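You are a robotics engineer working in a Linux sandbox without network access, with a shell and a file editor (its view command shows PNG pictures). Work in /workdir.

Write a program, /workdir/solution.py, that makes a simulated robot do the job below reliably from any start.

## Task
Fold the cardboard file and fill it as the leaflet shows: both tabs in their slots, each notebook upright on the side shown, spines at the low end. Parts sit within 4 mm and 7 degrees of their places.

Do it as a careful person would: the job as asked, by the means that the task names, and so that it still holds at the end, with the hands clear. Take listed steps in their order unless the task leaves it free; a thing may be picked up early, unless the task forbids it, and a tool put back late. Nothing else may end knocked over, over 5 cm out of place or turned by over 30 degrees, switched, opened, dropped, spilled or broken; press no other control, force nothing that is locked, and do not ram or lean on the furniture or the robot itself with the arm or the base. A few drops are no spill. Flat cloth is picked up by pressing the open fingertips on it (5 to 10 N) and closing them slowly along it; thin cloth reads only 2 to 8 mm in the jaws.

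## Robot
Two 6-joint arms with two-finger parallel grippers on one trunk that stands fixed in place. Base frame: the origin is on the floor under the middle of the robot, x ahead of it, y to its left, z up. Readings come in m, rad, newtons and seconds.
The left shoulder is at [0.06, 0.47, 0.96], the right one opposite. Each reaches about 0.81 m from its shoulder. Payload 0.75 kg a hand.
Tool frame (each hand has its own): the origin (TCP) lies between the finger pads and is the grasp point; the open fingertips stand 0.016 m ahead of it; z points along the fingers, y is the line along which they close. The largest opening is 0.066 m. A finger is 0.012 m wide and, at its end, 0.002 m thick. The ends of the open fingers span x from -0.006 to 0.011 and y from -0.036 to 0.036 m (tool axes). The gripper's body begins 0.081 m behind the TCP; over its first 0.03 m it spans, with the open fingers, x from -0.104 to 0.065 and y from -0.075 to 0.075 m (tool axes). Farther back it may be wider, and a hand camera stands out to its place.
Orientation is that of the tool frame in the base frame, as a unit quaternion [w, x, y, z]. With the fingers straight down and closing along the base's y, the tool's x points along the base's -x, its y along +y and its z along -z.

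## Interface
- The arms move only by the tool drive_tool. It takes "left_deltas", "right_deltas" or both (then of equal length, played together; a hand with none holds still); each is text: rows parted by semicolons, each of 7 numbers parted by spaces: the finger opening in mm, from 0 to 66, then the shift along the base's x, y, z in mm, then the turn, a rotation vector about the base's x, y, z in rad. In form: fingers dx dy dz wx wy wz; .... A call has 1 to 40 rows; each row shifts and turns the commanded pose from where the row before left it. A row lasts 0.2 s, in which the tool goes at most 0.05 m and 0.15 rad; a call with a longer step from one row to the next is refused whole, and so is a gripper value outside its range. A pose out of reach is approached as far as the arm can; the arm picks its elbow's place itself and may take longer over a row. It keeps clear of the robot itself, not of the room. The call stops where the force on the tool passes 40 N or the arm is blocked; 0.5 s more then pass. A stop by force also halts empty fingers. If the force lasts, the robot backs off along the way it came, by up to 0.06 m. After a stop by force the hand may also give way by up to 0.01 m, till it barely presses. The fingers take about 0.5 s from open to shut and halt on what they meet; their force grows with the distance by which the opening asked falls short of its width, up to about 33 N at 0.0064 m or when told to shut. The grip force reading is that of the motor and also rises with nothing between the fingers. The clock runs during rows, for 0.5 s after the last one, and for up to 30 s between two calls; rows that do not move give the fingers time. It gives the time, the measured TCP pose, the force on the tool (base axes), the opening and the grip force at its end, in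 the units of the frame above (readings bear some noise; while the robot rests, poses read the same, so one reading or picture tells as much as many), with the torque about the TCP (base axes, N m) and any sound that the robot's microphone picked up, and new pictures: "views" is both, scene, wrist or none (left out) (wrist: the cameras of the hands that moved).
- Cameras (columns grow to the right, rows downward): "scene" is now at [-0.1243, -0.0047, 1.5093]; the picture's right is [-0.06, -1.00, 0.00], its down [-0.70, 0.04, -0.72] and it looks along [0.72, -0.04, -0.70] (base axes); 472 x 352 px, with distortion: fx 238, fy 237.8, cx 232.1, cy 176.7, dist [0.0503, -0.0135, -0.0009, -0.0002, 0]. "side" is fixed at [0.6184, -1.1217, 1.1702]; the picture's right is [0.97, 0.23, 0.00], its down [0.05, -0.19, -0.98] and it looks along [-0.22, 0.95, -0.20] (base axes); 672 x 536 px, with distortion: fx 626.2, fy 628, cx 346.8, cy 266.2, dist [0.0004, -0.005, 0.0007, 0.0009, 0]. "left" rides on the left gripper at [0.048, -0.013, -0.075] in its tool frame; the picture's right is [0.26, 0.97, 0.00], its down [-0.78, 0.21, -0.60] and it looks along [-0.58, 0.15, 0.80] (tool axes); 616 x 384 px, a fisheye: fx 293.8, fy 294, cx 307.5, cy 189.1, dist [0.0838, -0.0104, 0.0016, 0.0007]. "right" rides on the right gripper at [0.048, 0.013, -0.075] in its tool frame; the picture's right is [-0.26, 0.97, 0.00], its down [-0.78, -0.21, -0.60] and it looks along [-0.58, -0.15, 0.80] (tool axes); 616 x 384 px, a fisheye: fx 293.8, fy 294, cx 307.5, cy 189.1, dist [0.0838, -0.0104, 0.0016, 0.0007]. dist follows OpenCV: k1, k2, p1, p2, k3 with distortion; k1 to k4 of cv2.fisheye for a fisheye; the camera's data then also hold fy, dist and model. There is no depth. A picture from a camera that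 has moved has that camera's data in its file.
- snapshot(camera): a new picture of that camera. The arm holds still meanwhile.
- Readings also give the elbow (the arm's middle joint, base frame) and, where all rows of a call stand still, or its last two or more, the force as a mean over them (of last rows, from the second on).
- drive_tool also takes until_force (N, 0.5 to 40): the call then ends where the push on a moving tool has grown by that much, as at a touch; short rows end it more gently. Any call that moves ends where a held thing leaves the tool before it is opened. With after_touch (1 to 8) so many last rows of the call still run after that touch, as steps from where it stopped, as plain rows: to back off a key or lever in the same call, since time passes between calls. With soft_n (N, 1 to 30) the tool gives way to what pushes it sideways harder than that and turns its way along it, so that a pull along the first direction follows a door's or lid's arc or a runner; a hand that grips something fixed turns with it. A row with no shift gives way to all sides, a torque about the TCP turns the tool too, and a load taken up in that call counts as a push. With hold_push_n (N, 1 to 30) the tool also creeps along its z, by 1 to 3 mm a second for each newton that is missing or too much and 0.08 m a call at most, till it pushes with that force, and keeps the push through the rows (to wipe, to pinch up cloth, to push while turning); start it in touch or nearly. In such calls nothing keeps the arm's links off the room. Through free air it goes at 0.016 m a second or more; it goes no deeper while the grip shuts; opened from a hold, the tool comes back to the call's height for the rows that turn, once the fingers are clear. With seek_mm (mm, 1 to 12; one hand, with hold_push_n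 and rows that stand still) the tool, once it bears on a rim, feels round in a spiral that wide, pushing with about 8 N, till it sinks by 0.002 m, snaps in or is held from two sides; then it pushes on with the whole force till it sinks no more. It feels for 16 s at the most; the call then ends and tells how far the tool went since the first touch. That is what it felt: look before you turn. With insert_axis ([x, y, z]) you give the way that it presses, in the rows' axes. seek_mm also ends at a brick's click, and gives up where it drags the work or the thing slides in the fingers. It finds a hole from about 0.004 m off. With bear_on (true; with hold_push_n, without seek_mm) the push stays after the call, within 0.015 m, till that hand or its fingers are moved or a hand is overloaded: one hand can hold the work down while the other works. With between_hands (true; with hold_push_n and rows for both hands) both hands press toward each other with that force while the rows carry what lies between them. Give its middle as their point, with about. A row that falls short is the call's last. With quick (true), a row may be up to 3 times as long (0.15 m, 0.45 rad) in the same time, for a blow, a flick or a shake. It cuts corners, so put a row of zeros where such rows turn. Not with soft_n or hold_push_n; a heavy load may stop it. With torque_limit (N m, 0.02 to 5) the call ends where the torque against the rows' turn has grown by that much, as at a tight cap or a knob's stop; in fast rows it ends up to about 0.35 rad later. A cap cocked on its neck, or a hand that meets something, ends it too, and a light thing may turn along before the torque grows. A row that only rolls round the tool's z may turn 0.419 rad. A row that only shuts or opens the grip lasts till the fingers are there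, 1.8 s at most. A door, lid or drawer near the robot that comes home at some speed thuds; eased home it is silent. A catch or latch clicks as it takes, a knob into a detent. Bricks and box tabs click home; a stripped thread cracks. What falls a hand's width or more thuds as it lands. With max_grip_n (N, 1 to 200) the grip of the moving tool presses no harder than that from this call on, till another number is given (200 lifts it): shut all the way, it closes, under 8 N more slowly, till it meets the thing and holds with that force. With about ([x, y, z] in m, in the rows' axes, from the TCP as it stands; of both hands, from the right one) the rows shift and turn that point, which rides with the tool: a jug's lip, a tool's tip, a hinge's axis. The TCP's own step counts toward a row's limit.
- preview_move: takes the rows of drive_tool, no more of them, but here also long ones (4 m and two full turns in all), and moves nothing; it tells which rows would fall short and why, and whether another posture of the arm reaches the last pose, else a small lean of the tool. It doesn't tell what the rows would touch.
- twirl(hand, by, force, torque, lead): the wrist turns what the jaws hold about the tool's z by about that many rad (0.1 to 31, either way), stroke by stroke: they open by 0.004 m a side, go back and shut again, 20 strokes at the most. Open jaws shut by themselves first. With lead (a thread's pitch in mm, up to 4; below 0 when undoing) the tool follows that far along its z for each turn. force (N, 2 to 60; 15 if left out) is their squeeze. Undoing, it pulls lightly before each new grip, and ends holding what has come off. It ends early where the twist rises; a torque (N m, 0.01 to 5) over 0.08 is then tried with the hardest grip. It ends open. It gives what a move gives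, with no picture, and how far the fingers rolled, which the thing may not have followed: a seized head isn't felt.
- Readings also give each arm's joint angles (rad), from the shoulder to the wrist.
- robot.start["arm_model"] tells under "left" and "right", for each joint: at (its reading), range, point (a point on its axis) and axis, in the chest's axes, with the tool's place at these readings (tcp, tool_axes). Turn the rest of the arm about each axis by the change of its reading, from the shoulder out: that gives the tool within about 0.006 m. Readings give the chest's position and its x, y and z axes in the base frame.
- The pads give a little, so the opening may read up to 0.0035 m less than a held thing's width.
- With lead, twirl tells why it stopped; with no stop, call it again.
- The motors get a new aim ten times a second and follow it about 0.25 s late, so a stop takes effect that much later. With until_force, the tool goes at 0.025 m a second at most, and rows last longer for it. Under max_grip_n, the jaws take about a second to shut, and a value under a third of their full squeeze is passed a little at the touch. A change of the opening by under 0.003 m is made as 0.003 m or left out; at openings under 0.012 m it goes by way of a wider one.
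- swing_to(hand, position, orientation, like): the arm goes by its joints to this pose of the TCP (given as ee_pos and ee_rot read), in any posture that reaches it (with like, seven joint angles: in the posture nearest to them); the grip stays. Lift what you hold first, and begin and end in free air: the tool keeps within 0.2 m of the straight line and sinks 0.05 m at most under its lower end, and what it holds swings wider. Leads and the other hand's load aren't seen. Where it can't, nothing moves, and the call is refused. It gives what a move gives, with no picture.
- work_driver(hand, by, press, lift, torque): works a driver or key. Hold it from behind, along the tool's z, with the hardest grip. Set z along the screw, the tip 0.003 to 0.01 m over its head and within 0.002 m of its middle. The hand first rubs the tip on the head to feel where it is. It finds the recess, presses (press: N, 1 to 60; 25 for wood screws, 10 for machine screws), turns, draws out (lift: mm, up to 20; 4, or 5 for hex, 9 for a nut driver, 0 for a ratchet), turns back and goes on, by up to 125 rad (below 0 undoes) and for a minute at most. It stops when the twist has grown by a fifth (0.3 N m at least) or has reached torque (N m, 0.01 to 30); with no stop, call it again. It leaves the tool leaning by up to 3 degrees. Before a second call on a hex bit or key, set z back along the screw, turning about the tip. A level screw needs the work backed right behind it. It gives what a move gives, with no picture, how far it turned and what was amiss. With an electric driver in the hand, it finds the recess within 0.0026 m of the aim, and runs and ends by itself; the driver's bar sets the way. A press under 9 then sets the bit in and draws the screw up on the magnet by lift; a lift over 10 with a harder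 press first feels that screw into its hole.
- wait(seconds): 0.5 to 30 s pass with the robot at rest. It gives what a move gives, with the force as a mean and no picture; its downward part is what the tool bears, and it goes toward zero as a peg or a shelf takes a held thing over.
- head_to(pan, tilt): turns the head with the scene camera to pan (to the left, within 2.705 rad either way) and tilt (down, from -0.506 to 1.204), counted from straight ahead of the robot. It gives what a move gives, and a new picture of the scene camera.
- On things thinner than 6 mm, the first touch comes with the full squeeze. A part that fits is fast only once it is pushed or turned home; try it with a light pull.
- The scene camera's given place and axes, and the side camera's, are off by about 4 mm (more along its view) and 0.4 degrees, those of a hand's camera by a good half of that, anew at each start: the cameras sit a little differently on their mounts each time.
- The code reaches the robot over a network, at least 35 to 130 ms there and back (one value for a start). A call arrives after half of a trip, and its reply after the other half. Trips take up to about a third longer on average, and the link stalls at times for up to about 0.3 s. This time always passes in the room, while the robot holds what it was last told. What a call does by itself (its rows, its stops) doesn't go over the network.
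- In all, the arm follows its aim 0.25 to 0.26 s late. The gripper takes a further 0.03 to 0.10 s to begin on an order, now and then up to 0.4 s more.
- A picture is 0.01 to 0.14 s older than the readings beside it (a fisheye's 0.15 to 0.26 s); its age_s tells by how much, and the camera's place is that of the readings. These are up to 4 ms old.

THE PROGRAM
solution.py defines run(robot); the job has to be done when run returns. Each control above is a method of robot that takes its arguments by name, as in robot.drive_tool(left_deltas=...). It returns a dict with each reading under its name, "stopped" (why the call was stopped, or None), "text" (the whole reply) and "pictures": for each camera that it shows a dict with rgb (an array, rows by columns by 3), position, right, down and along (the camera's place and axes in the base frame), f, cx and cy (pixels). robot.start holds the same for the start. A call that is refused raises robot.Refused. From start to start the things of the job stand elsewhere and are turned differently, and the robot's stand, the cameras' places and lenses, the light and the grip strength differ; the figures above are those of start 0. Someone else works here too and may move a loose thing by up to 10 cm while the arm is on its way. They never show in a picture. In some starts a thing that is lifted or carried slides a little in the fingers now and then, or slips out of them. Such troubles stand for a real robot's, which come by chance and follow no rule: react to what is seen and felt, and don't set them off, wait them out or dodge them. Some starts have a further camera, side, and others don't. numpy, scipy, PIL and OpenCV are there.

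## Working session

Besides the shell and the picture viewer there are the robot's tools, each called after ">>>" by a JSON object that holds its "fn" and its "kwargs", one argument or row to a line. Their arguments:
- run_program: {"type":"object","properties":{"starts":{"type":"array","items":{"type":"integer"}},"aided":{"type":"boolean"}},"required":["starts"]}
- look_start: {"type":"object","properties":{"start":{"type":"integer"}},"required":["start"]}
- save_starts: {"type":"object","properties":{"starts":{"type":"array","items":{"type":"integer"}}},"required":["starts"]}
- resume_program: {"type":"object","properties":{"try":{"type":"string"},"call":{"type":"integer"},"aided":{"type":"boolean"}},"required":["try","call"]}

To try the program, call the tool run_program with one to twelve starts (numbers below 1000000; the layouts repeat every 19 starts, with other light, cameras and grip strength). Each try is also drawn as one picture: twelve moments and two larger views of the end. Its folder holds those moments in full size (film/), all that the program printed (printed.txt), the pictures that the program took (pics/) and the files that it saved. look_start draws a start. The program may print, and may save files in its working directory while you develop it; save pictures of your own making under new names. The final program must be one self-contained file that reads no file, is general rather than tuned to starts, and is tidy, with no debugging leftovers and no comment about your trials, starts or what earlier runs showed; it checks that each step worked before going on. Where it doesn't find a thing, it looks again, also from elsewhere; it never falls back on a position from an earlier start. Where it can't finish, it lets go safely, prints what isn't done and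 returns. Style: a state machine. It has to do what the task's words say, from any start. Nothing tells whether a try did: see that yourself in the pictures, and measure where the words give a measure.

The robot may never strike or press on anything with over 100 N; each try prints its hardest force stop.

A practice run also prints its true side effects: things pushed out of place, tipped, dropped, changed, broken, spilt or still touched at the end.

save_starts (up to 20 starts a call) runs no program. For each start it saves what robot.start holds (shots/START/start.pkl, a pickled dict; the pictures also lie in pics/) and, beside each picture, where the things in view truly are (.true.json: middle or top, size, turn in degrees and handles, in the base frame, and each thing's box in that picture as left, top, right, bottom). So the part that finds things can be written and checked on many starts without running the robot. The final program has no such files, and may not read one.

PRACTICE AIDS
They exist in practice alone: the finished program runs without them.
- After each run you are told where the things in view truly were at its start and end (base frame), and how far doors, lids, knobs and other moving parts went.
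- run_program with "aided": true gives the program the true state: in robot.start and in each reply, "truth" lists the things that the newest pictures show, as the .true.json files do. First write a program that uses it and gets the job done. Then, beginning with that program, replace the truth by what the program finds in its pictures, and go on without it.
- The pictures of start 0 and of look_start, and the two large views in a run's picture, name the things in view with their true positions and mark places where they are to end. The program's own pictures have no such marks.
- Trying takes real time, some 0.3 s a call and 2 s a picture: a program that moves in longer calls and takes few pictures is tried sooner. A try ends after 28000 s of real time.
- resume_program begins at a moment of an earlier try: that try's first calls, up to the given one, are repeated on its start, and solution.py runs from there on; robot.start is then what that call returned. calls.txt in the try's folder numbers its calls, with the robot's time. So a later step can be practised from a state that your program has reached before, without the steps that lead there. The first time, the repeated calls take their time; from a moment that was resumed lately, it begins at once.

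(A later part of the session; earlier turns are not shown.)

```bash
cd /workdir; cat src/55_arm.py src/57_cal.py src/65_books.py src/68_survey.py
```

```text
# ------------------------------------------------------------------ an arm

WIDE, FULL = 66, 200
# The joints are soft and stick. What each falls short of its aim, in rad:
SAG = np.array([0, 2.9, 2, 10, 8, 0]) * 1e-3        # per N m of the arm's weight
GIVE = np.array([2.3, 2.9, 2, 10, 8, 0]) * 1e-3     # per N m of a push
STICK = np.array([3, 8, 9.5, 5, 6.5, 4.5]) * 1e-3   # against the way it turns
BIND = np.array([0, 1.2, 0, 0, 0, 0]) * 1e-3        # the same, per N m


def raised(side, joints, height=1200):
    """The same posture with the wrist high above everything."""
    wrist = chain(side, joints)[2][3] - SHOULDER[side]
    high = joints.copy()
    high[1:3] = bend(np.clip(np.hypot(*wrist[:2]), 250, 450), max(height - SHOULDER[side][2], min(wrist[2], 370)))
    pitch = joints[4] + np.cos(joints[3]) * (joints - high)[1:3].sum()
    high[4] = np.clip(pitch, LOWEST[4] + 0.15, HIGHEST[4] - 0.15)
    return high


class Arm:
    """Takes the fingertips to poses in the base frame, aiming ahead by what the joints fall short."""

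    def __init__(self, robot, side, room):
        self.robot, self.side, self.room = robot, side, room
        self.reach, self.reply, self.partner = Reach(side), robot.start, None
        picture = robot.start['pictures'][side]
        self.mount = inverse(self.read_pose()) @ camera_place(picture)
        self.lens = View(picture, self.mount, free_of_fingers(side))
        self.opening, self.push, self.clicks = WIDE, np.zeros(3), 0
        self.settle()

    def call(self, control, **arguments):
        self.reply = getattr(self.robot, control)(**arguments)
        self.clicks += len(re.findall(r'heard:.*click', self.reply['text']))

    def read(self, name):
        return self.reply[f'{self.side}_{name}']

    def read_pose(self):
        return pose(Rotation.from_quat(np.roll(self.read('ee_rot'), -1)).as_matrix(), 1000 * np.array(self.read('ee_pos')))

    @property
    def joints(self):
        q = np.delete(self.read('joint angles'), 2)
        slopes, miss = jacobian(self.side, q), (self.read_pose() - forward(self.side, q))[:3, 3]
        return q + np.linalg.solve(slopes.T @ slopes + 2e4 * np.eye(6), slopes.T @ miss)

    @property
    def tip(self):
        return self.reach.tip(self.joints)

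    @property
    def width(self):
        return 1000 * self.read('opening')

    def camera(self, joints, errors=None):
        reach = self.reach if errors is None else Reach(self.side, errors)
        return reach.tip(joints) @ inverse(TIP) @ self.mount @ twist(reach.errors[12:])

    def boxes(self, tip):
        """Boxes round the fingers, the hand and the links, with the fingertips at some pose."""
        _, axes, points = chain(self.side, self.nearest(tip))
        boxes = [(tip @ shift(z=-48), np.array([18, 45, 50])), (tip @ shift(-22, 0, -165), np.array([92, 80, 72]))]
        for a, b in ((points[1], points[2]), (points[2], points[3])):
            boxes.append((hand((a + b) / 2, b - a, axes[1]), np.array([45, 45, np.linalg.norm(b - a) / 2 + 45])))
        return boxes

    def nearest(self, tip):
        both = self.reach.joints(tip)
        return both[abs(both - self.goal).sum(1).argmin()]

    def settle(self):
        self.goal, self.way = self.joints, np.zeros(6)
        self.aim = forward(self.side, self.lead())

    def lead(self):
        weight = weight_torque(self.side, self.goal)
        push = jacobian(self.side, self.goal).T @ self.push / 1000
        pushed = 0.6 * np.clip(push / 3, -1, 1)
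        way = pushed + (1 - abs(pushed)) * self.way
        return self.goal - SAG * weight + GIVE * push + way * (STICK + BIND * abs(weight + push))

    def row(self, tip, opening):
        joints = self.nearest(tip)
        self.way = np.clip(self.way + (joints - self.goal) / 0.0015, -1, 1)
        self.goal, self.opening = joints, min(opening, WIDE)
        led = forward(self.side, self.lead())
        way, turn = led[:3, 3] - self.aim[:3, 3], turn_between(self.aim, led)
        part = 1 / max(1, np.linalg.norm(way) / 49, np.linalg.norm(turn) / 0.148)
        self.aim = pose(rotation(part * turn) @ self.aim[:3, :3], self.aim[:3, 3] + part * way)
        return '%.1f %.3f %.3f %.3f %.6f %.6f %.6f' % (self.opening, *part * way, *part * turn)

    def drive(self, rows, **options):
        self.call('drive_tool', **{f'{self.side}_deltas': '; '.join(rows)}, **options)
        if self.reply['stopped'] or 'out of reach' in self.reply['text']:
            self.settle()
        return not self.reply['stopped']

    def move(self, *tips, opening=None, step=20, angle=0.1, **options):
        """Go through these poses; false if something is in the way."""
        plan, start = [], self.reach.tip(self.goal)
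        for tip, width in zip(tips, np.broadcast_to(self.opening if opening is None else opening, len(tips))):
            plan += [(between, width) for between in fill_in(start, [tip], step, angle)]
            start = tip
        while plan:
            if self.drive([self.row(*part) for part in plan[:40]], **options):
                plan = plan[40:]
            elif 'left the tool' in self.reply['text']:
                row = re.search(r'stopped in row (\d+)', self.reply['text'])
                plan = plan[int(row[1]) if row else 40:]
            else:
                return False
        return True

    def grip(self, opening, force=None, **options):
        self.opening = min(opening, WIDE)
        self.drive([f'{self.opening:.1f} 0 0 0 0 0 0'], **options, **({'max_grip_n': force} if force else {}))

    def press(self, newtons):
        """Lean on what is under the fingertips."""
        tip, before = self.reach.tip(self.goal), self.way
        torque = jacobian(self.side, self.goal).T @ (-newtons * Z) / 1000
        after = np.where(abs(GIVE * torque) > 0.001, np.sign(torque), before)
        rows = []
        for t in (0.25, 0.5, 0.75, 1):
            self.push, self.way = -t * newtons * Z, before + t * (after - before)
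            rows.append(self.row(tip, self.opening))
        self.drive(rows)

    def loosen(self):
        self.push = np.zeros(3)
        self.move(shift(z=5) @ self.reach.tip(self.goal), opening=self.width + 8)

    def pause(self, seconds):
        self.call('wait', seconds=seconds)

    def swing(self, joints, halvings=3):
        start = self.joints
        self.goal, self.way = joints, np.clip((joints - start) / 0.01, -1, 1)
        led = np.clip(self.lead(), LOWEST, HIGHEST)
        self.aim = forward(self.side, led)
        try:
            self.call('swing_to', hand=self.side, position=(self.aim[:3, 3] / 1000).tolist(), like=np.insert(led, 2, 0).tolist(),
                      orientation=np.roll(Rotation.from_matrix(self.aim[:3, :3]).as_quat(), 1).tolist())
        except self.robot.Refused as refusal:
            self.settle()
            if not halvings:
                raise Trouble(f'the {self.side} arm may not swing there: {refusal}') from refusal
            self.swing((start + joints) / 2, halvings - 1)
            self.swing(joints, halvings - 1)
        if self.reply['stopped']:
            self.settle()
            raise Trouble(f'the {self.side} arm was stopped on its way')

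    def slack(self, stops):
        """By how much the hand keeps farther from everything than it should, swinging on through these joint angles."""
        way = np.vstack([np.linspace(a, b, 16) for a, b in zip([self.goal, *stops], stops)])
        balls = carry(np.array([self.reach.tip(joints) for joints in way]), OPEN_HAND[:, :3])
        other_hand = ball_gaps(np.insert(balls, 3, 0, -1), body_balls(self.partner.tip)).min(-1)
        gaps = (np.minimum(self.room.distance(balls), other_hand) - OPEN_HAND[:, 3]).min(1)
        near_ends = [gaps[i] - 3 + 0.15 * np.linalg.norm(balls - balls[i], axis=-1).max(1) for i in (0, -1)]
        return (gaps - np.minimum(np.minimum(*near_ends), 55)).min()

    def travel(self, joints):
        """Go to these joint angles by the shortest way that is clear."""
        rise, descend = raised(self.side, self.goal), raised(self.side, joints)
        both = self.reach.joints(shift(z=90) @ self.reach.tip(joints))
        over = np.clip(both[abs(both - joints).sum(1).argmin()], LOWEST + 0.05, HIGHEST - 0.05)
        routes = [[*leave, *arrive, joints] for leave in ([], [rise]) for arrive in ([], [over], [descend], [descend, over])]
        for stop in max(routes, key=lambda stops: min(self.slack(stops), 0) - 0.5 * len(stops)):
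            self.swing(stop)

    def park(self):
        lean, elbow = bend(300, 340)
        for stop in (raised(self.side, self.goal, 1300), np.array([0, lean, elbow, 0, np.pi - 0.4 - lean - elbow, 0])):
            if abs(stop - self.goal).max() > 0.05:
                self.swing(stop)

    def look(self):
        """A picture of the hand's camera; the fingers must be wide open."""
        self.grip(WIDE, views='wrist')
        return View(self.reply['pictures'][self.side], self.camera(self.joints), self.lens.usable)

# ------------------------------------------- choosing views, and calibration

# The outline of an open finger as the hand's camera sees it, in the tool frame.
FINGER = np.array([(11.32, 45.51, -4), (8.36, 33.11, 16), (-1.85, 33.03, 16), (-10.19, 35.26, -8)])


def viewpoints(arm, room, things, distances, chance, count):
    """Joint angles from which the hand's camera looks down on some points, the hand well clear of them."""
    n = 6000
    axes = (rotation(chance.uniform(-0.9, 0.9, (n, 3)) * (1, 1, 0)) @ rotation(np.pi * Y)
            @ rotation(chance.uniform(-np.pi, np.pi, (n, 1)) * Z))
    rays = axes @ arm.mount[:3, :3] @ unit((0, -0.2, 1))
    tips = pose(axes, things.mean(0) - rays * chance.uniform(*distances, (n, 1)) - axes @ arm.mount[:3, 3]) @ TIP
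    tips = tips[(rays[:, 2] < -0.72) & (arm.reach.gaps(tips, room)[1] > 90)]
    balls = carry(tips, np.vstack([GRIPPER[:, :3], np.zeros(3)]))
    tips = tips[np.linalg.norm(balls[:, :, None] - things, axis=-1).min((1, 2)) > 90]
    tips = tips[arm.reach.link_gaps(tips, things) > 130]
    margins = arm.reach.margins(tips[:, None], room)[0]
    joints = arm.reach.joints(tips)[margins.argmax(0), np.arange(len(tips))]
    joints = joints[margins.max(0) > 0.3][:count]
    if not len(joints):
        raise Trouble(f'the {arm.side} hand finds no place to look from')
    return joints


def most_telling(candidates, slopes, count, start, had=(), effort=1.5):
    """A short tour of the candidates whose measurements add most to those had; slopes are per usual error."""
    told = np.array([each_one.T @ each_one for each_one in map(slopes, [*candidates, *had])])
    told, known = told[:len(candidates)], np.eye(told.shape[-1]) + told[len(candidates):].sum(0)
    chosen, tour = [], [start]
    for _ in range(min(count, len(candidates))):
        far = abs(candidates[:, None] - [start, *candidates[chosen]]).max(-1).min(1)
        gain = np.linalg.slogdet(known + told)[1] - effort * far
        gain[chosen] = -np.inf
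        chosen.append(gain.argmax())
        known = known + told[chosen[-1]]
    while chosen:
        tour.append(candidates[chosen.pop(abs(candidates[chosen] - tour[-1]).max(1).argmin())])
    return tour[1:]


def finger_outline(eye):
    lines = [(a, b, a - corners.mean(0)) for corners in (FINGER, FINGER * (1, -1, 1)) for a, b in zip(corners, corners[1:])]
    return straight_edges(lines, HERE, eye, 2.5)


def place_camera(view, outline, moved, spread):
    """Where a camera is, by a known outline that seems about so moved; and the weights of that. None if it fails."""
    place = inverse(moved) @ view.place
    seems, slopes, share = snap([view.but(place=place)], outline, place, spread)
    if share < 0.6:
        return None
    doubt = np.linalg.inv(slopes.T @ slopes / 3 + 1e-9 * np.eye(6)) + np.diag(freedom(0.3, 0.06)) ** 2
    return place @ inverse(seems) @ place, np.linalg.cholesky(np.linalg.inv(doubt)).T


def error_slopes(place_with, errors):
    """How a camera twists for the usual amount of each of the arm's errors."""
    back_here = inverse(place_with(errors))
    return 100 * np.array([untwist(back_here @ place_with(errors + step)) for step in np.diag(Reach.SPREAD / 100)]).T


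def fit_errors(sights):
    """The arm's errors from sights (place as a function of them, place seen, weights), and each sight's misfit."""
    usual = np.zeros(len(Reach.SPREAD))
    for _ in range(4):
        errors = usual * Reach.SPREAD
        slopes = np.vstack([weights @ error_slopes(place_with, errors) for place_with, _, weights in sights])
        misses = np.array([weights @ untwist(inverse(place_with(errors)) @ seen) for place_with, seen, weights in sights])
        usual += np.linalg.solve(slopes.T @ slopes + np.eye(len(usual)), slopes.T @ misses.ravel() - usual)
    return usual * Reach.SPREAD, np.linalg.norm(misses, axis=1)


def calibrate(arm, room, state, chance, count, distances):
    """Find an arm's errors by looking at the flat blank from many sides, and at its own fingers."""
    def slopes(joints):
        view = arm.lens.but(place=arm.camera(joints))
        edge = blank(view.eye)
        shown = view.shows(view.project(edge.points))
        per_error = error_slopes(partial(arm.camera, joints), arm.reach.errors)
        return view.slopes(edge, view.place)[shown] @ per_error * max(0, shown.mean() - 0.35)

    arm.reach, blank, middle = Reach(arm.side), partial(contour, state), on_table(state[:3])
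    candidates = viewpoints(arm, room, carry(middle, shape_of(state)), distances, chance, 150)
    sights, lights = [], []
    for joints in most_telling(candidates, slopes, count, arm.goal, effort=0):
        arm.travel(joints)
        view = arm.look().balance(state[:2])
        lights.append(view.light)
        moved = on_table(match_outline([view], blank, state[:3], 48, 9)[0]) @ inverse(middle)
        sights.append((partial(arm.camera, arm.joints), place_camera(view, blank, moved, freedom(30, 5))))
    own = arm.lens.seeing(-np.mean(lights, 0)).but(usable=np.ones_like(arm.lens.usable))
    shifts = pose(origin=grid(*[np.arange(-8, 9)] * 3))
    moved = shifts[own.evidence(finger_outline(own.eye), shifts, 1).sum(1).argmax()]
    sights.append((lambda errors: arm.mount @ twist(errors[12:]), place_camera(own, finger_outline, moved, freedom(6, 0.1))))
    sights = [(place_with, *seen) for place_with, seen in sights if seen]
    while len(sights) >= max(5, count - 2):
        errors, misfits = fit_errors(sights)
        if misfits.max() < 5:
            arm.reach = Reach(arm.side, errors)
            return
        del sights[misfits.argmax()]
    raise Trouble(f'the views of the {arm.side} hand do not agree')

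# ---------------------------------------------------------- the notebooks
# A notebook's frame: the origin under its middle, x from the spine to the fore-edge.

# Where it ends in the file; how deep it is gripped; how far to the second side of its place it comes in; and
# the gates it may come through: so far behind its place and so high.
Book = namedtuple('Book', 'name size tint slot place depth aside gates')
BOOKS = (Book('orange', np.array([150, 22, 185]), (0.4, 0.4), shift(0, 36, 10), shift(0, -14.5, CARD), 30, 7, ((0, 138),)),
         Book('green', np.array([155, 24, 210]), (-0.2, 0.2), shift(0, -36, 10), shift(0, 14, CARD), 21, 12, ((0, 203), (185, 138))))
# Where along its top the fingertips hold it, and how far they lean.
BOOK_GRIPS = ((0, 0), (3, 15), (5, 30), (-5, 45), (-20, 60), (-25, 75), (-30, 88))


def ways_to_load(book):
    return [(grip, gate, draw) for grip in BOOK_GRIPS for gate in book.gates for draw in (0, 70)]


def standing(frame, size):
    return frame @ shift(z=size[2] / 2), size / 2


def outline_of(size):
    return grid(np.linspace(-0.5, 0.5, 7), (-0.5, 0.5), (0, 1)) * size


def book_hold(book, x, lean):
    depth = book.depth if lean < 70 else book.depth - 5
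    return hand((x, 0, book.size[2] - depth), (cs(lean)[1], 0, -cs(lean)[0]), Y)


def book_route(book, frame, places, gate, draw):
    """A notebook's frames on the way to each place: 4 to lift it, drawing it back; 6 across; 3 to lower it."""
    out = frame @ np.array([HERE, shift(z=8), shift(-draw, 0, 72), shift(-1.5 * draw, 0, 138)])
    start, height = spot_of(out[-1]), out[-1, 2, 3] - TABLE
    way = spot_way(start, spot_of(places @ shift(-gate[0], book.aside)))
    t = np.linspace(1 / 6, 1, 6)[:, None]
    across = on_table(start + way[:, None] * t) @ pose(origin=Z * (height + np.minimum(2 * t, 1) * (gate[1] - height)))
    down = places[:, None] @ np.array([shift(0, book.aside, 135), shift(z=70), HERE])
    return np.concatenate([np.broadcast_to(out, (len(places), 4, 4, 4)), across, down], 1)


# ---------------------------------------- finding notebooks and surroundings

def colour_of(book, view):
    return np.clip(4 * np.minimum(view.redness / book.tint[0], view.yellowness / book.tint[1]) - 3.5, 0, 1)


def book_patches(book):
    """Coloured patches of a notebook in the rack: their middles, and normals as long as their areas."""
    x, y, z = book.size * (0.5, 0.5, 1)
    faces = [(grid([-x], (-y / 2, y / 2), np.arange(8, 100, 17)), -17 * y * X)]
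    faces += [(grid(np.linspace(-x, x, 13)[1::2], [s * y], np.linspace(64, z, 9)[1::2]), s * x * (z - 64) / 12 * Y) for s in (-1, 1)]
    middles = np.vstack([points for points, _ in faces])
    return carry(book.slot, middles), np.vstack([np.broadcast_to(normal, points.shape) for points, normal in faces])


def book_outline(book, frame, eye):
    """The dark border of the pages on top, the elastic, and the edges of the cover that shows."""
    x, y, z = book.size * (0.5, 0.5, 1) - 2 * Z
    pages = np.array([(7 - x, 2 - y, z), (x - 27.5, 2 - y, z), (x - 27.5, y - 2, z), (7 - x, y - 2, z)])
    lines = [(a, b, 2 * pages.mean(0) - a - b) for a, b in zip(pages, np.roll(pages, 1, 0))]
    lines.append((pages[1] + 7 * X, pages[2] + 7 * X, X))
    seen_from = carry(inverse(frame), eye)
    if abs(seen_from[1]) > y + 40:
        y = np.copysign(y, seen_from[1])
        lines += [((x, y, 0), (x, y, z), X), ((-x, y, 0), (x, y, 0), -Z)]
        lines += [((-x, y, 0), (-x, y, z), -X)] if seen_from[0] > -x else []
    return straight_edges(lines, frame, eye, 3.5)


def book_view(view, boxes):
    return view.seeing(-0.4 * view.blue).but(boxes=boxes)


def sight_rack(books, view, spot, reach, turn):
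    """Where the rack stands, by the notebooks in it; and how much of their colour bears out that spot and the one given."""
    def merit(spots, _=None):
        frames, total = on_table(spots), 0
        for (middles, normals), own in zip(map(book_patches, books), colours):
            points = carry(frames, middles)
            areas = np.maximum((carry(pose(frames[:, :3, :3]), normals) * unit(view.eye - points)).sum(-1), 0)
            own, any_colour = (view.read(image, view.project(points)) for image in (own, sum(colours)))
            total += (areas * (own - 0.3 * (1 - any_colour))).sum(1)
        return total / 1000

    def outline(eye):
        return Contour(*map(np.concatenate, zip(*[book_outline(book, rough @ book.slot, eye) for book in books])))

    colours = [colour_of(book, view) for book in books]
    rough = on_table(search_spots(merit, spot, reach, turn)[0])
    boxes = [standing(rough, RACK), *[standing(rough @ book.slot, book.size) for book in books]]
    best = match_outline([book_view(view, boxes)], outline, spot_of(rough), 24, 12)[0]
    return best, *merit(np.array([best, spot]))


def fit_book(views, book, frame, others, reach, turn):
    """A notebook's frame, found near the one given, and the share of its outline that the pictures bear out."""
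    views, spot, top = [book_view(view, others) for view in views], spot_of(frame), shift(z=book.size[2])
    frame = on_table(match_outline(views, partial(book_outline, book, frame), spot, reach, turn)[0]) @ inverse(on_table(spot)) @ frame
    found, _, share = snap(views, partial(book_outline, book, frame), frame @ top, freedom(6, (0.7, 4, 4)))
    return found @ inverse(top), share


def find_blank(views):
    """The state of the flat blank."""
    flat = np.r_[450, 150, np.zeros(13)]
    spot = match_outline(views[:1], partial(contour, flat), flat[:3], 400, 180)[0]
    spot = refine(views, np.r_[spot, flat[3:]], np.r_[LOOSE[:3], [0.001] * 12], (3, 2))[0][:3]
    if borne_out(views, np.r_[spot, flat[3:]]) < 0.7:
        raise Trouble('the flat blank is not in sight')
    return np.r_[spot, flat[3:]]


def sight_leaflet(views, spot, reach, turn):
    """Where the middle of the leaflet's lower edge is, and the share of its outline that the pictures bear out."""
    def outline(spot, eye):
        corners = np.array([(-1, 0, -1), (1, 0, -1), (1, 0, 1), (-1, 0, 1)]) * LEAFLET_HALF
        lines = [(a, b, a + b) for a, b in zip(corners, np.roll(corners, 1, 0))]
        return straight_edges(lines, on_table(spot) @ LEAFLET, eye, 8)

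    views = [view.seeing(2 * view.light - 1.5 * view.warmth) for view in views]
    spot = match_outline(views, partial(outline, spot), spot, reach, turn)[0]
    frame, _, share = snap(views, partial(outline, spot), on_table(spot), freedom((15, 15, 0.1), (0.1, 0.1, 4)), (3, 2))
    return spot_of(frame), share


def map_table(room, views, state):
    """Note where the table is, and put a box round each cloth or bin that lies on it."""
    cells = Room.CORNER + Room.CELL * grid(*map(range, room.bare.shape))
    points = np.insert(cells, 2, TABLE, 1)
    blank = card_distance(state, points).min(1)
    grey, cold = blank < 25, False
    for view in views:
        pixels = view.project(points)
        at_platform = view.eye + (points - view.eye) * (view.eye[2] - TABLE - 90) / (view.eye[2] - TABLE)
        shown = view.shows(pixels) & (box_distance(at_platform, *PLATFORM) > 10)
        light = view.read(view.light, pixels)
        redness, yellowness = view.read(view.redness, pixels), view.read(view.yellowness, pixels)
        dark = np.median(light[blank < 1]) - 1.1
        grey |= shown & (abs(redness) < 0.07) & (abs(yellowness) < 0.1) & (light > dark)
        cold |= shown & (redness < -0.2) & (yellowness < 0.12)
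    parts, _ = label(binary_opening(grey.reshape(room.bare.shape), iterations=2))
    table = cv2.convexHull(np.argwhere(parts == parts.flat[blank.argmin()])[:, ::-1])
    room.bare = binary_dilation(cv2.fillConvexPoly(np.zeros(parts.shape, np.uint8), table, 1), iterations=2)
    parts, count = label(binary_opening(cold.reshape(room.bare.shape) & room.bare, iterations=2))
    for i in range(count):
        middle, size, angle = cv2.minAreaRect(cells[parts.ravel() == i + 1])
        room.things['clutter', i] = on_table((*middle, angle)), np.r_[np.array(size) / 2 + 60, 60]
```

```bash
cd /workdir; cat src/60_moves.py
```

```text
# ------------------------------------------------------------ folding moves
# A move is a script of fingertip poses in the file's frame: z along the fingers, y as they close.

FINGER_BACK = np.array([(s * x, -y, -z) for s in (-1, 1) for x, y, z in ((6, 2, 0), (10, 12.5, 20), (14, 29, 45))])


class Script(list):
    """Actions of an arm that move one panel of the file, with all that hangs on it."""

    def __init__(self, state, panel):
        super().__init__()
        self.state, self.panel = state, panel
        self.carried = (HERE,)  # the frames that the whole file passes through
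        self.aloft = None       # poses of the hand, and where parts of the file then stand high
        self.approach = None    # how many actions bring the hand to the card
        self.holds = []         # grips for the other hand, of which one must hold the file meanwhile

    def go(self, *poses, opening=None, step=20, angle=0.1):
        self.append(('move', poses, dict(opening=opening, step=step, angle=angle)))
        return self

    def engage(self):
        self.approach = self.approach or len(self)
        return self

    def do(self, action, *args):
        self.engage().append((action, args, {}))
        return self

    def path(self, actions=None):
        poses = [p for action, args, _ in self[:actions] if action == 'move' for p in args]
        return np.array(poses[:1] + fill_in(poses[0], poses[1:], 45, 0.25))

    def card_gaps(self, path, panels):
        """How near the gripper's body comes to some panels, for both ways round."""
        balls = carry(shift(z=TABLE) @ np.array([path, path @ FLIP]), BODY[:, :3])
        gaps = card_distance(np.r_[0, 0, 0, self.state[3:]], balls) - BODY[:, 3:]
        return gaps[..., panels].min((1, 2, 3), initial=np.inf)

    def margins(self, arm, spots):
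        """How easily an arm plays this with the file at some spots: by flip, wrist posture and spot."""
        path, approach = self.path(), self.path(self.approach)
        pushed = [('ear', s, self.panel[1]) for s in (FIRST, SECOND) if self.panel[0] == 'outer']
        still = [self.panel not in ('floor', *lineage(name)) and name not in pushed for name in PANELS]
        gaps = np.minimum(self.card_gaps(approach, slice(None)), self.card_gaps(path, still))
        files = on_table(spots)[:, None]
        margins = np.minimum(arm.reach.margins(files @ path, arm.room), 0.13 + 0.015 * gaps[:, None, None])
        if self.aloft:
            fair = margins.max((0, 1)) > 0
            gaps = arm.reach.link_gaps(files[fair] @ self.aloft[0], carry(files[fair], self.aloft[1])).min(1)
            margins[..., fair] = np.minimum(margins[..., fair], 0.008 * (gaps - 70))
        return margins

    def hold_margins(self, arm, spots):
        """How easily the other arm takes each hold, clear of this one: by hold and spot."""
        files, path, out = on_table(spots)[:, None], self.path(), []
        mine = body_balls(path)
        for hold in self.holds:
            tip = hold.path()[-1:]
            margin, others = hold.margins(arm.partner, spots).max((0, 1)), body_balls(tip)
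            fair = files[margin > 0]
            links = np.minimum(arm.reach.link_gaps(fair @ path[::2], carry(fair, others[:, :3])).min(1),
                               arm.partner.reach.link_gaps(fair @ tip, carry(fair, mine[::3, :3]))[:, 0])
            margin[margin > 0] = np.minimum(margin[margin > 0], 0.008 * (links - 90))
            out.append(np.minimum(margin, 0.01 * ball_gaps(mine, others).min()))
        return np.array(out)


def hand(tip, along, closing):
    z = unit(along)
    y = unit(closing - z * (z @ closing))
    return pose(np.array([np.cross(y, z), y, z]).T, tip)


def back(tip, distance):
    return tip @ shift(z=-distance)


def up(tip, distance):
    return shift(z=distance) @ tip


def face_hold(point, heading):
    """The fingers lie on both faces of the flat card and point along a heading."""
    return hand((*point, CARD / 2), (*cs(heading), 0), Z)


def at_angle(state, name, hold):
    """Where a hold on a panel is, as a function of that panel's crease."""
    return lambda angle: panel_frame(name, altered(state, {name: angle})) @ hold


def sweep(where, start, end, n=5):
    return [where(angle) for angle in np.linspace(start, end, n)]


def hook_ear(state, s, press=20, grip=12):
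    """One fingertip holds the side down while the other lifts the low ear by its edge."""
    crease = np.array([-EAR_X, 58 * s, 0])
    anchor, ear = crease + (30, 0, CARD), EAR_TIP - EAR_X

    def jaws(angle, gap=0):
        edge = crease + (ear + gap) * np.array([-cs(angle)[0], 0, cs(angle)[1]])
        closing = unit(edge - anchor)
        return hand((anchor + edge) / 2, closing * closing[2] - Z, closing)

    script = Script(state, ('ear', s, LOW)).go(up(jaws(0), 70), opening=64).go(up(jaws(0, 6), 12)).go(jaws(0, 6), step=4)
    script.do('press', press).do('grip', 0, grip).go(*sweep(jaws, 0, 65)[1:], angle=0.05)
    return script.do('pause', 1).do('loosen').go(up(jaws(65), 70))


def scoop(state, name, edge, heading, slope, depth, nip, spare):
    """Slide one finger under a panel's edge and shut on it while raising it to the hand's slope."""
    rest = state[SLOT[name]]
    slope = max(slope, rest)
    tip = at_angle(state, name, face_hold(edge, heading))(slope)
    along, normal = tip[:3, 2], tip[:3, 1]
    inward = unit(np.cross(panel_frame(name, state)[:3, :3] @ PANELS[name].axis, Z))
    inward *= np.sign(inward @ along)

    def rim(angle):
        return at_angle(state, name, shift(*edge))(angle)[:3, 3]

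    def under(angle, opening):
        return pose(tip[:3, :3], rim(angle) + deep * along + opening / 2 * normal)

    lowest = (FINGER_BACK @ tip[2, :3]).min()
    deep = np.clip((rim(rest)[2] + lowest - 2) / -along[2], 2, depth)
    angles = np.linspace(rest, slope, 5)
    wedge = deep * np.tan(np.radians(slope - angles)) + CARD
    wide = np.clip(wedge[0] + spare, 24, 64)
    before = shift(*-(18 + deep * (along @ inward)) * inward) @ under(rest, wide)
    closing = np.linspace(wide, wedge[0], 4)[1:]
    script = Script(state, name).go(up(before, 60), opening=wide).go(before).go(under(rest, wide), step=8)
    script.go(*[under(rest, w) for w in closing], opening=closing, step=50).do('grip', 0, nip)
    script.go(*map(under, angles[1:], wedge[1:]), step=50)
    script.do('grip', 12).go(back(under(slope, 8), deep - depth), step=5).do('grip', 0, FULL)
    return script, face_hold(edge + depth * cs(heading), heading), slope


def let_go(script, tip, opening, distance):
    return script.do('grip', opening).go(back(tip, distance), up(back(tip, distance), 35))


def start_side(state, s, slope, skew, roll):
    """Roll a flat side up by its low ear, so that a finger fits under it afterwards."""
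    side, ear = ('side', s), ('ear', s, LOW)
    script, hold, slope = scoop(state, ear, np.array([-EAR_TIP, 62 * s]), -skew * s, slope, 20, 12, 13)
    script.panel = side

    def at(ear_angle, side_angle):
        return panel_frame(ear, altered(state, {ear: ear_angle, side: side_angle})) @ hold

    end = at(46, 0.38 * roll)
    script.go(at(50, 12), at(40, 25), at(38, roll), angle=0.07).do('pause', 0.5).go(at(38, 0.6 * roll), end)
    return let_go(script, end, 22, 45)


def raise_side(state, s, x, skew, slope):
    name = 'side', s
    script, hold, slope = scoop(state, name, np.array([x, s * side_top(x)]), (skew - 90) * s, slope, 36, 22, 22)
    at = at_angle(state, name, hold)
    script.go(*sweep(at, slope, 102, 6)).do('pause', 0.5).go(*sweep(at, 102, 54))
    return let_go(script, at(54), 24, 60)


def fold_side(state, s, skew, slope):
    """Fold a side well past upright, or it springs out of the walls later.

    The fingers lie across the low ear's crease and keep it flat, so that it does not meet the floor.
    """
    name = 'side', s
    script, hold, slope = scoop(state, name, np.array([-93 - skew / 6, 87 * s]), (skew - 90) * s, slope, 28, 22, 22)
    at = at_angle(state, name, hold)
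    script.go(*sweep(at, slope, 124, 7)).do('pause', 0.5).go(*sweep(at, 124, 68))
    return let_go(script, at(68), 26, 55)


def fold_ear(state, s, e, skew):
    """Grip an ear from above and turn it in."""
    name, top = ('ear', s, e), 142 if e == TALL else 79
    heading = -s * (90 + e * skew)
    at = at_angle(state, name, face_hold((e * (116 - skew / 4), s * (top - 20)), heading))
    start = at(state[SLOT[name]])
    script = Script(state, name).go(back(start, 65), opening=24).go(start, step=10).do('grip', 0, FULL)
    script.go(*sweep(at, state[SLOT[name]], 122, 8)).do('pause', 0.5).go(*sweep(at, 122, 68))
    return script.do('grip', 14).go(back(at(68), 65))


def take_side(state, s, x, skew, panel='floor', depth=25):
    """Grip a raised side by its faces."""
    at = at_angle(state, ('side', s), face_hold((x, s * (side_top(x) - depth)), (skew - 90) * s))
    rest = at(state[SLOT['side', s]])
    return Script(state, panel).go(back(rest, depth + 47), opening=36).go(rest, step=12).do('grip', 0, FULL), at, rest


def fold_outer_wall(state, e, s, x, skew, slide):
    """Stand the file on its end: the table folds the strip that lies on it."""
    script, _, rest = take_side(state, s, x, skew * e)
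    t = np.linspace(0, 1, 7)
    lift, angle = (15, 96) if e == TALL else (9, 103)
    way = np.outer(t, -e * slide * X) + np.outer(np.minimum(2 * t, (2 + t) / 3), lift * Z)
    script.carried = pose(origin=way) @ hinge((e * WALL_X[e][0], 0, 0), e * Y, angle * t)
    tipped = script.carried @ rest
    strip = [along_strip(-e, strip_angles(state, -e), d) for d in np.linspace(-40, WALL_X[-e][3] - WALL_X[-e][2], 4)]
    script.aloft = tipped, carry(script.carried, [(-e * x, 0, z) for x, z in strip])
    script.go(*tipped).do('pause', 1).go(*tipped[::-1])
    return script.do('grip', 36).go(back(rest, 72))


def along_strip(e, angles, distance):
    """How far out and how high a point of the inner wall is."""
    x = WALL_X[e]
    lengths = (x[1] - x[0], x[2] - x[1], distance)
    return np.array([x[0], CARD / 2]) + cs(np.cumsum(angles)) @ lengths


def over_end(e, point, pitch, across=True):
    """A hand in the middle plane; at a pitch of 90 it points down, at less it points inward."""
    along = np.array([-e * cs(pitch)[0], 0, -cs(pitch)[1]])
    return hand((e * point[0], 0, point[1]), along, Y if across else np.cross(Y, along))


def holds_for(state, e):
    """How the other hand may keep the file from sliding while one end is worked on."""
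    places = ((10, 30), (10, 0), (25, 55), (0, -25)) if e == TALL else ((55, 15), (45, 40), (65, -10), (66, -35))
    holds = [take_side(state, s, x, skew * e)[0] for s in (FIRST, SECOND) for x, skew in places]
    return holds + [take_low_wall(state, skew)[0] for skew in (0, 30, -30) if e == TALL and latched(state, LOW)]


def take_low_wall(state, skew):
    tip = hand((3.4 - WALL_X[LOW][0] - 40 * cs(state[SLOT['outer', LOW]])[0], 0, 34), (0, cs(skew)[1], -cs(skew)[0]), X)
    return Script(state, 'floor').go(back(tip, 95), opening=40).go(tip, step=12).do('grip', 0, FULL), tip


def curl_wall(state, e, pitch, skew):
    """Push the strip up with shut fingers, over and down into the file, so that it bends at its top."""
    outer, bent = state[SLOT['outer', e]], strip_angles(state, e)[1:].sum()
    spot, beyond, stands = (80, 70, (76, 75, 72, 65, 55)) if e == TALL else (36, 50, (100, 97, 90, 80, 68))
    first = np.clip(outer + bent - 10, 25, pitch)
    under = over_end(e, (0, 0), first)
    under = pose(rotation(np.radians(skew) * unit(np.cross(under[:3, 2], Y)) * e)) @ under
    over = pose(rotation(np.radians(0.35 * skew) * X * e)) @ over_end(e, (0, 0), pitch)

    def at(outer, bend, gap=0):
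        x, z = along_strip(e, (outer, 0.93 * bend, 0.07 * bend), spot) + (5.5 + gap) * cs(outer + bend - 90)
        return shift(e * x, 0, z) @ blend(under, over, np.interp(outer + bend, (first + 10, 190), (0, 1)))

    start = at(outer, bent, 10)
    shapes = [(stand, bend) for stand, bend in zip(stands, (20, 55, 100, 130, 161)) if bend > bent + 15]
    script = Script(state, ('outer', e)).go(back(start, beyond), opening=0).go(start, step=12).engage()
    for a, b in zip([(outer, bent), *shapes], shapes):
        script.go(*[at(*shape) for shape in np.linspace(a, b, 3)[1:]], step=9)
    script.holds = holds_for(state, e)
    return script.do('pause', 0.5).go(up(at(*shapes[-1], 10), 2 * spot + 15), step=12)


def straddle_wall(state, e, pitch, stand):
    """Put the open fingers over the curled strip and stand it up between them; gives where the outer one then is."""
    rest = strip_angles(state, e)
    wide, gap, height = (64, 14, 34) if e == TALL else (40, 7, 13)

    def apex(outer):
        return along_strip(e, (outer, 0, 0), WALL_X[e][1] - WALL_X[e][2])

    def over(point, pitch, deep, gap):
        return over_end(e, point + (CARD / 2 + gap - wide / 2) * cs(pitch - 90) - deep * cs(pitch), pitch, False)

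    touch = (wide - 6) * np.tan(np.radians(rest.sum() - 90 - pitch))
    deep = max(touch + 8, 0.4 * (wide - 6))
    script = Script(state, ('outer', e)).go(over(apex(rest[0]), pitch, min(touch, 0) - 45, gap), opening=wide)
    script.go(over(apex(rest[0]), pitch, touch - 8, gap), step=12).engage()
    script.go(*[over(apex(rest[0] + t * (stand - rest[0])), pitch + t * (90 - pitch),
                     deep + t * (0.68 * (wide - 6) - deep), gap * max(0, 1 - 3 * t)) for t in np.linspace(0, 1, 7)], step=8)
    finger = max(WALL_X[e][0], apex(stand)[0]) + CARD / 2
    script.holds = holds_for(state, e)
    return script.go(upright(e, finger, wide, height), step=6).do('go_on_alone'), finger


def upright(e, outer_finger, opening, height):
    return over_end(e, (outer_finger - opening / 2, height), 90, False)


def seat_tab(script, e, finger, height):
    """Let the tab drop into its slot, then stroke down the doubled wall, which takes the inner one home."""
    script.do('grip', 14).go(upright(e, finger, 10, height)).do('grip', 0, 5)
    script.go(upright(e, finger, 10, height - 8), step=2).do('pause', 0.5)
    script.do('grip', 14, FULL).do('grip', 20).do('grip', 40)
    return script.go(upright(e, finger + 18, 40, height), upright(e, finger + 18, 40, 152 if e == TALL else 92))


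def latch_low_wall(state, pitch):
    script, finger = straddle_wall(state, LOW, pitch, 92)
    for opening in (33, 29, 26, 22, 19, 16, 13, 10):
        script.go(upright(LOW, finger, opening, 13), opening=opening, step=50)
    return seat_tab(script.do('grip', 0, FULL), LOW, finger, 14)


def latch_tall_wall(state, pitch, stand):
    """The wall leans while the fingers close: the tab then digs in and bends the second crease, but does not jam."""
    def astride(outer, opening):
        point = (WALL_X[TALL][0], CARD / 2) + 38 * cs(outer) + (opening - CARD) / 2 * cs(outer + 90)
        return over_end(TALL, point, outer, False)

    script, finger = straddle_wall(state, TALL, pitch, stand)
    shut = WALL_X[TALL][0] + CARD / 2
    for opening in (57, 52, 47, 42, 37, 33, 29, 26):
        script.go(upright(TALL, np.interp(opening, (10, 116 - stand), (shut, finger)), opening, 34), opening=opening, step=50)
    script.go(astride(72, 26), step=6, angle=0.06)
    for opening in (22, 19, 16, 13):
        script.go(astride(72, opening), opening=opening)
    script.do('grip', 0, FULL).do('press', 8).go(astride(82, 10), astride(94, 10), step=4, angle=0.05).do('pause', 0.5)
    return seat_tab(script.do('grip', 13).do('grip', 0).do('press', 0), TALL, shut, 40)


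def stand_side(state, s, x, skew):
    """Bring a side upright, so that its ears slide into the doubled end walls."""
    script, at, _ = take_side(state, s, x, skew, ('side', s), 30)
    script.do('press', 9).go(*sweep(at, state[SLOT['side', s]], 95), step=8).do('pause', 0.5)
    return script.go(at(90)).do('press', 0).do('grip', 24).go(back(at(90), 75))


def ways_to_slide(state, carried):
    """Scripts that slide the file through some frames: by a flat strip's edges, by a side or by the low wall."""
    goal, scripts = carried[-1], []

    def add(script, tip, opening, retreat):
        script.carried = carried
        script.go(*carried @ up(tip, 3), goal @ tip, step=18, angle=0.08).do('grip', opening).go(back(goal @ tip, retreat))
        scripts.append(script)

    for pitch in (90, 110, 70):
        for e, x in ((LOW, 188), (TALL, 245), (TALL, 315)):
            if abs(strip_angles(state, e)).max() < 6:
                tip = over_end(e, (x, 0.5), pitch)
                script = Script(state, 'floor').go(up(tip, 60), opening=WIDE).go(up(tip, 12)).go(tip, step=4)
                add(script.do('press', 4).do('grip', 0, 22).do('press', 0), tip, WIDE, 60)
    for s in (FIRST, SECOND):
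        for x, skew in ((30, 0), (40, 35), (20, -35)) if state[SLOT['side', s]] > 33 else ():
            script, _, tip = take_side(state, s, x, skew)
            add(script, tip, 30, 72)
    for skew in (0, 30, -30) if latched(state, LOW) else ():
        add(*take_low_wall(state, skew), 40, 95)
    return scripts


END_WORD = {LOW: 'low', TALL: 'tall'}
Fold = namedtuple('Fold', 'name done moves result')


def above(angles):
    """A test for whether any of some creases has passed its angle."""
    return lambda state: any(state[SLOT[name]] > angle for name, angle in angles.items())


def moves(make, *choices):
    return lambda state: [make(state, *choice) for choice in choices]


def plan_folds():
    """The folds in their order: how to tell that one is done, the ways to do it, and what it leaves."""
    sides, folds = ((FIRST, 'first'), (SECOND, 'second')), []
    for s, word in sides:
        side, low = ('side', s), ('ear', s, LOW)
        ways = [(s, *way, roll) for roll in (58, 52) for way in ((52, 15), (55, 25), (48, 0), (58, 35))]
        folds += [Fold(f'lift the {word} low ear', above({low: 19, side: 13}), moves(hook_ear, (s,)), {low: 30}),
                  Fold(f'lift the {word} side', above({side: 13}), moves(start_side, *ways), {side: 22})]
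    for s, word in sides:
        ways = [(s, x, skew, slope) for slope in (55, 65) for x, skew in ((45, 20), (70, 0), (45, 40), (70, -20))]
        folds.append(Fold(f'raise the {word} side', above({('side', s): 38}), moves(raise_side, *ways), {('side', s): 48}))
        ways = [(s, *way) for way in ((40, 62), (28, 58), (50, 66), (40, 70), (15, 58), (28, 68))]
        done = above({('side', s): 57, **{('ear', other, TALL): 30 for other, _ in sides}})
        folds.append(Fold(f'fold the {word} side', done, moves(fold_side, *ways), {('side', s): 64, ('ear', s, LOW): 17}))
    for e, end in ((TALL, 'tall'), (LOW, 'low')):
        for s, word in sides:
            ways = [(s, e, skew) for skew in (15, 35, 0, 50)]
            folds.append(Fold(f'fold the {word} {end} ear', above({('ear', s, e): 42}), moves(fold_ear, *ways), {('ear', s, e): 63}))
    for e, word, holds in ((TALL, 'tall', ((40, 45), (20, 35), (66, 55), (40, 55))), (LOW, 'low', ((0, 20), (-20, 10), (40, 30)))):
        ways = [(e, s, *hold, slide) for slide in (0, 110, 220) for hold in holds for s in (FIRST, SECOND)]
        folds.append(Fold(f'raise the {word} wall', above({('outer', e): 28}), moves(fold_outer_wall, *ways),
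                          {('outer', e): 35 if e == TALL else 47}))
    latches = {LOW: moves(latch_low_wall, (55,), (62,)),
               TALL: moves(latch_tall_wall, *[(pitch, stand) for pitch in (55, 62) for stand in (62, 66)])}
    for e, word, curled in ((LOW, 'low', (53, 68, 14)), (TALL, 'tall', (45, 84, 2))):
        strip = ('outer', e), ('top', e), ('inner', e)
        ways = [(e, pitch, skew) for skew in (0, 35, -35, 65, -65) for pitch in (98, 72)]
        shut = {**dict(zip(strip, (86, 89, 90))), **{('ear', s, e): 86 for s, _ in sides}}
        folds += [Fold(f'curl the {word} wall', partial(curled_over, e=e), moves(curl_wall, *ways), dict(zip(strip, curled))),
                  Fold(f'latch the {word} wall', partial(latched, e=e), latches[e], shut)]
    for s, word in sides:
        ways = [(s, x, skew) for x in (30, 0) for skew in (0, 25, -25, 45, -45)]
        folds.append(Fold(f'stand the {word} side', above({('side', s): 85}), moves(stand_side, *ways),
                          {('side', s): 90, ('outer', LOW): 90, ('outer', TALL): 90}))
    return folds


FOLDS = plan_folds()
```

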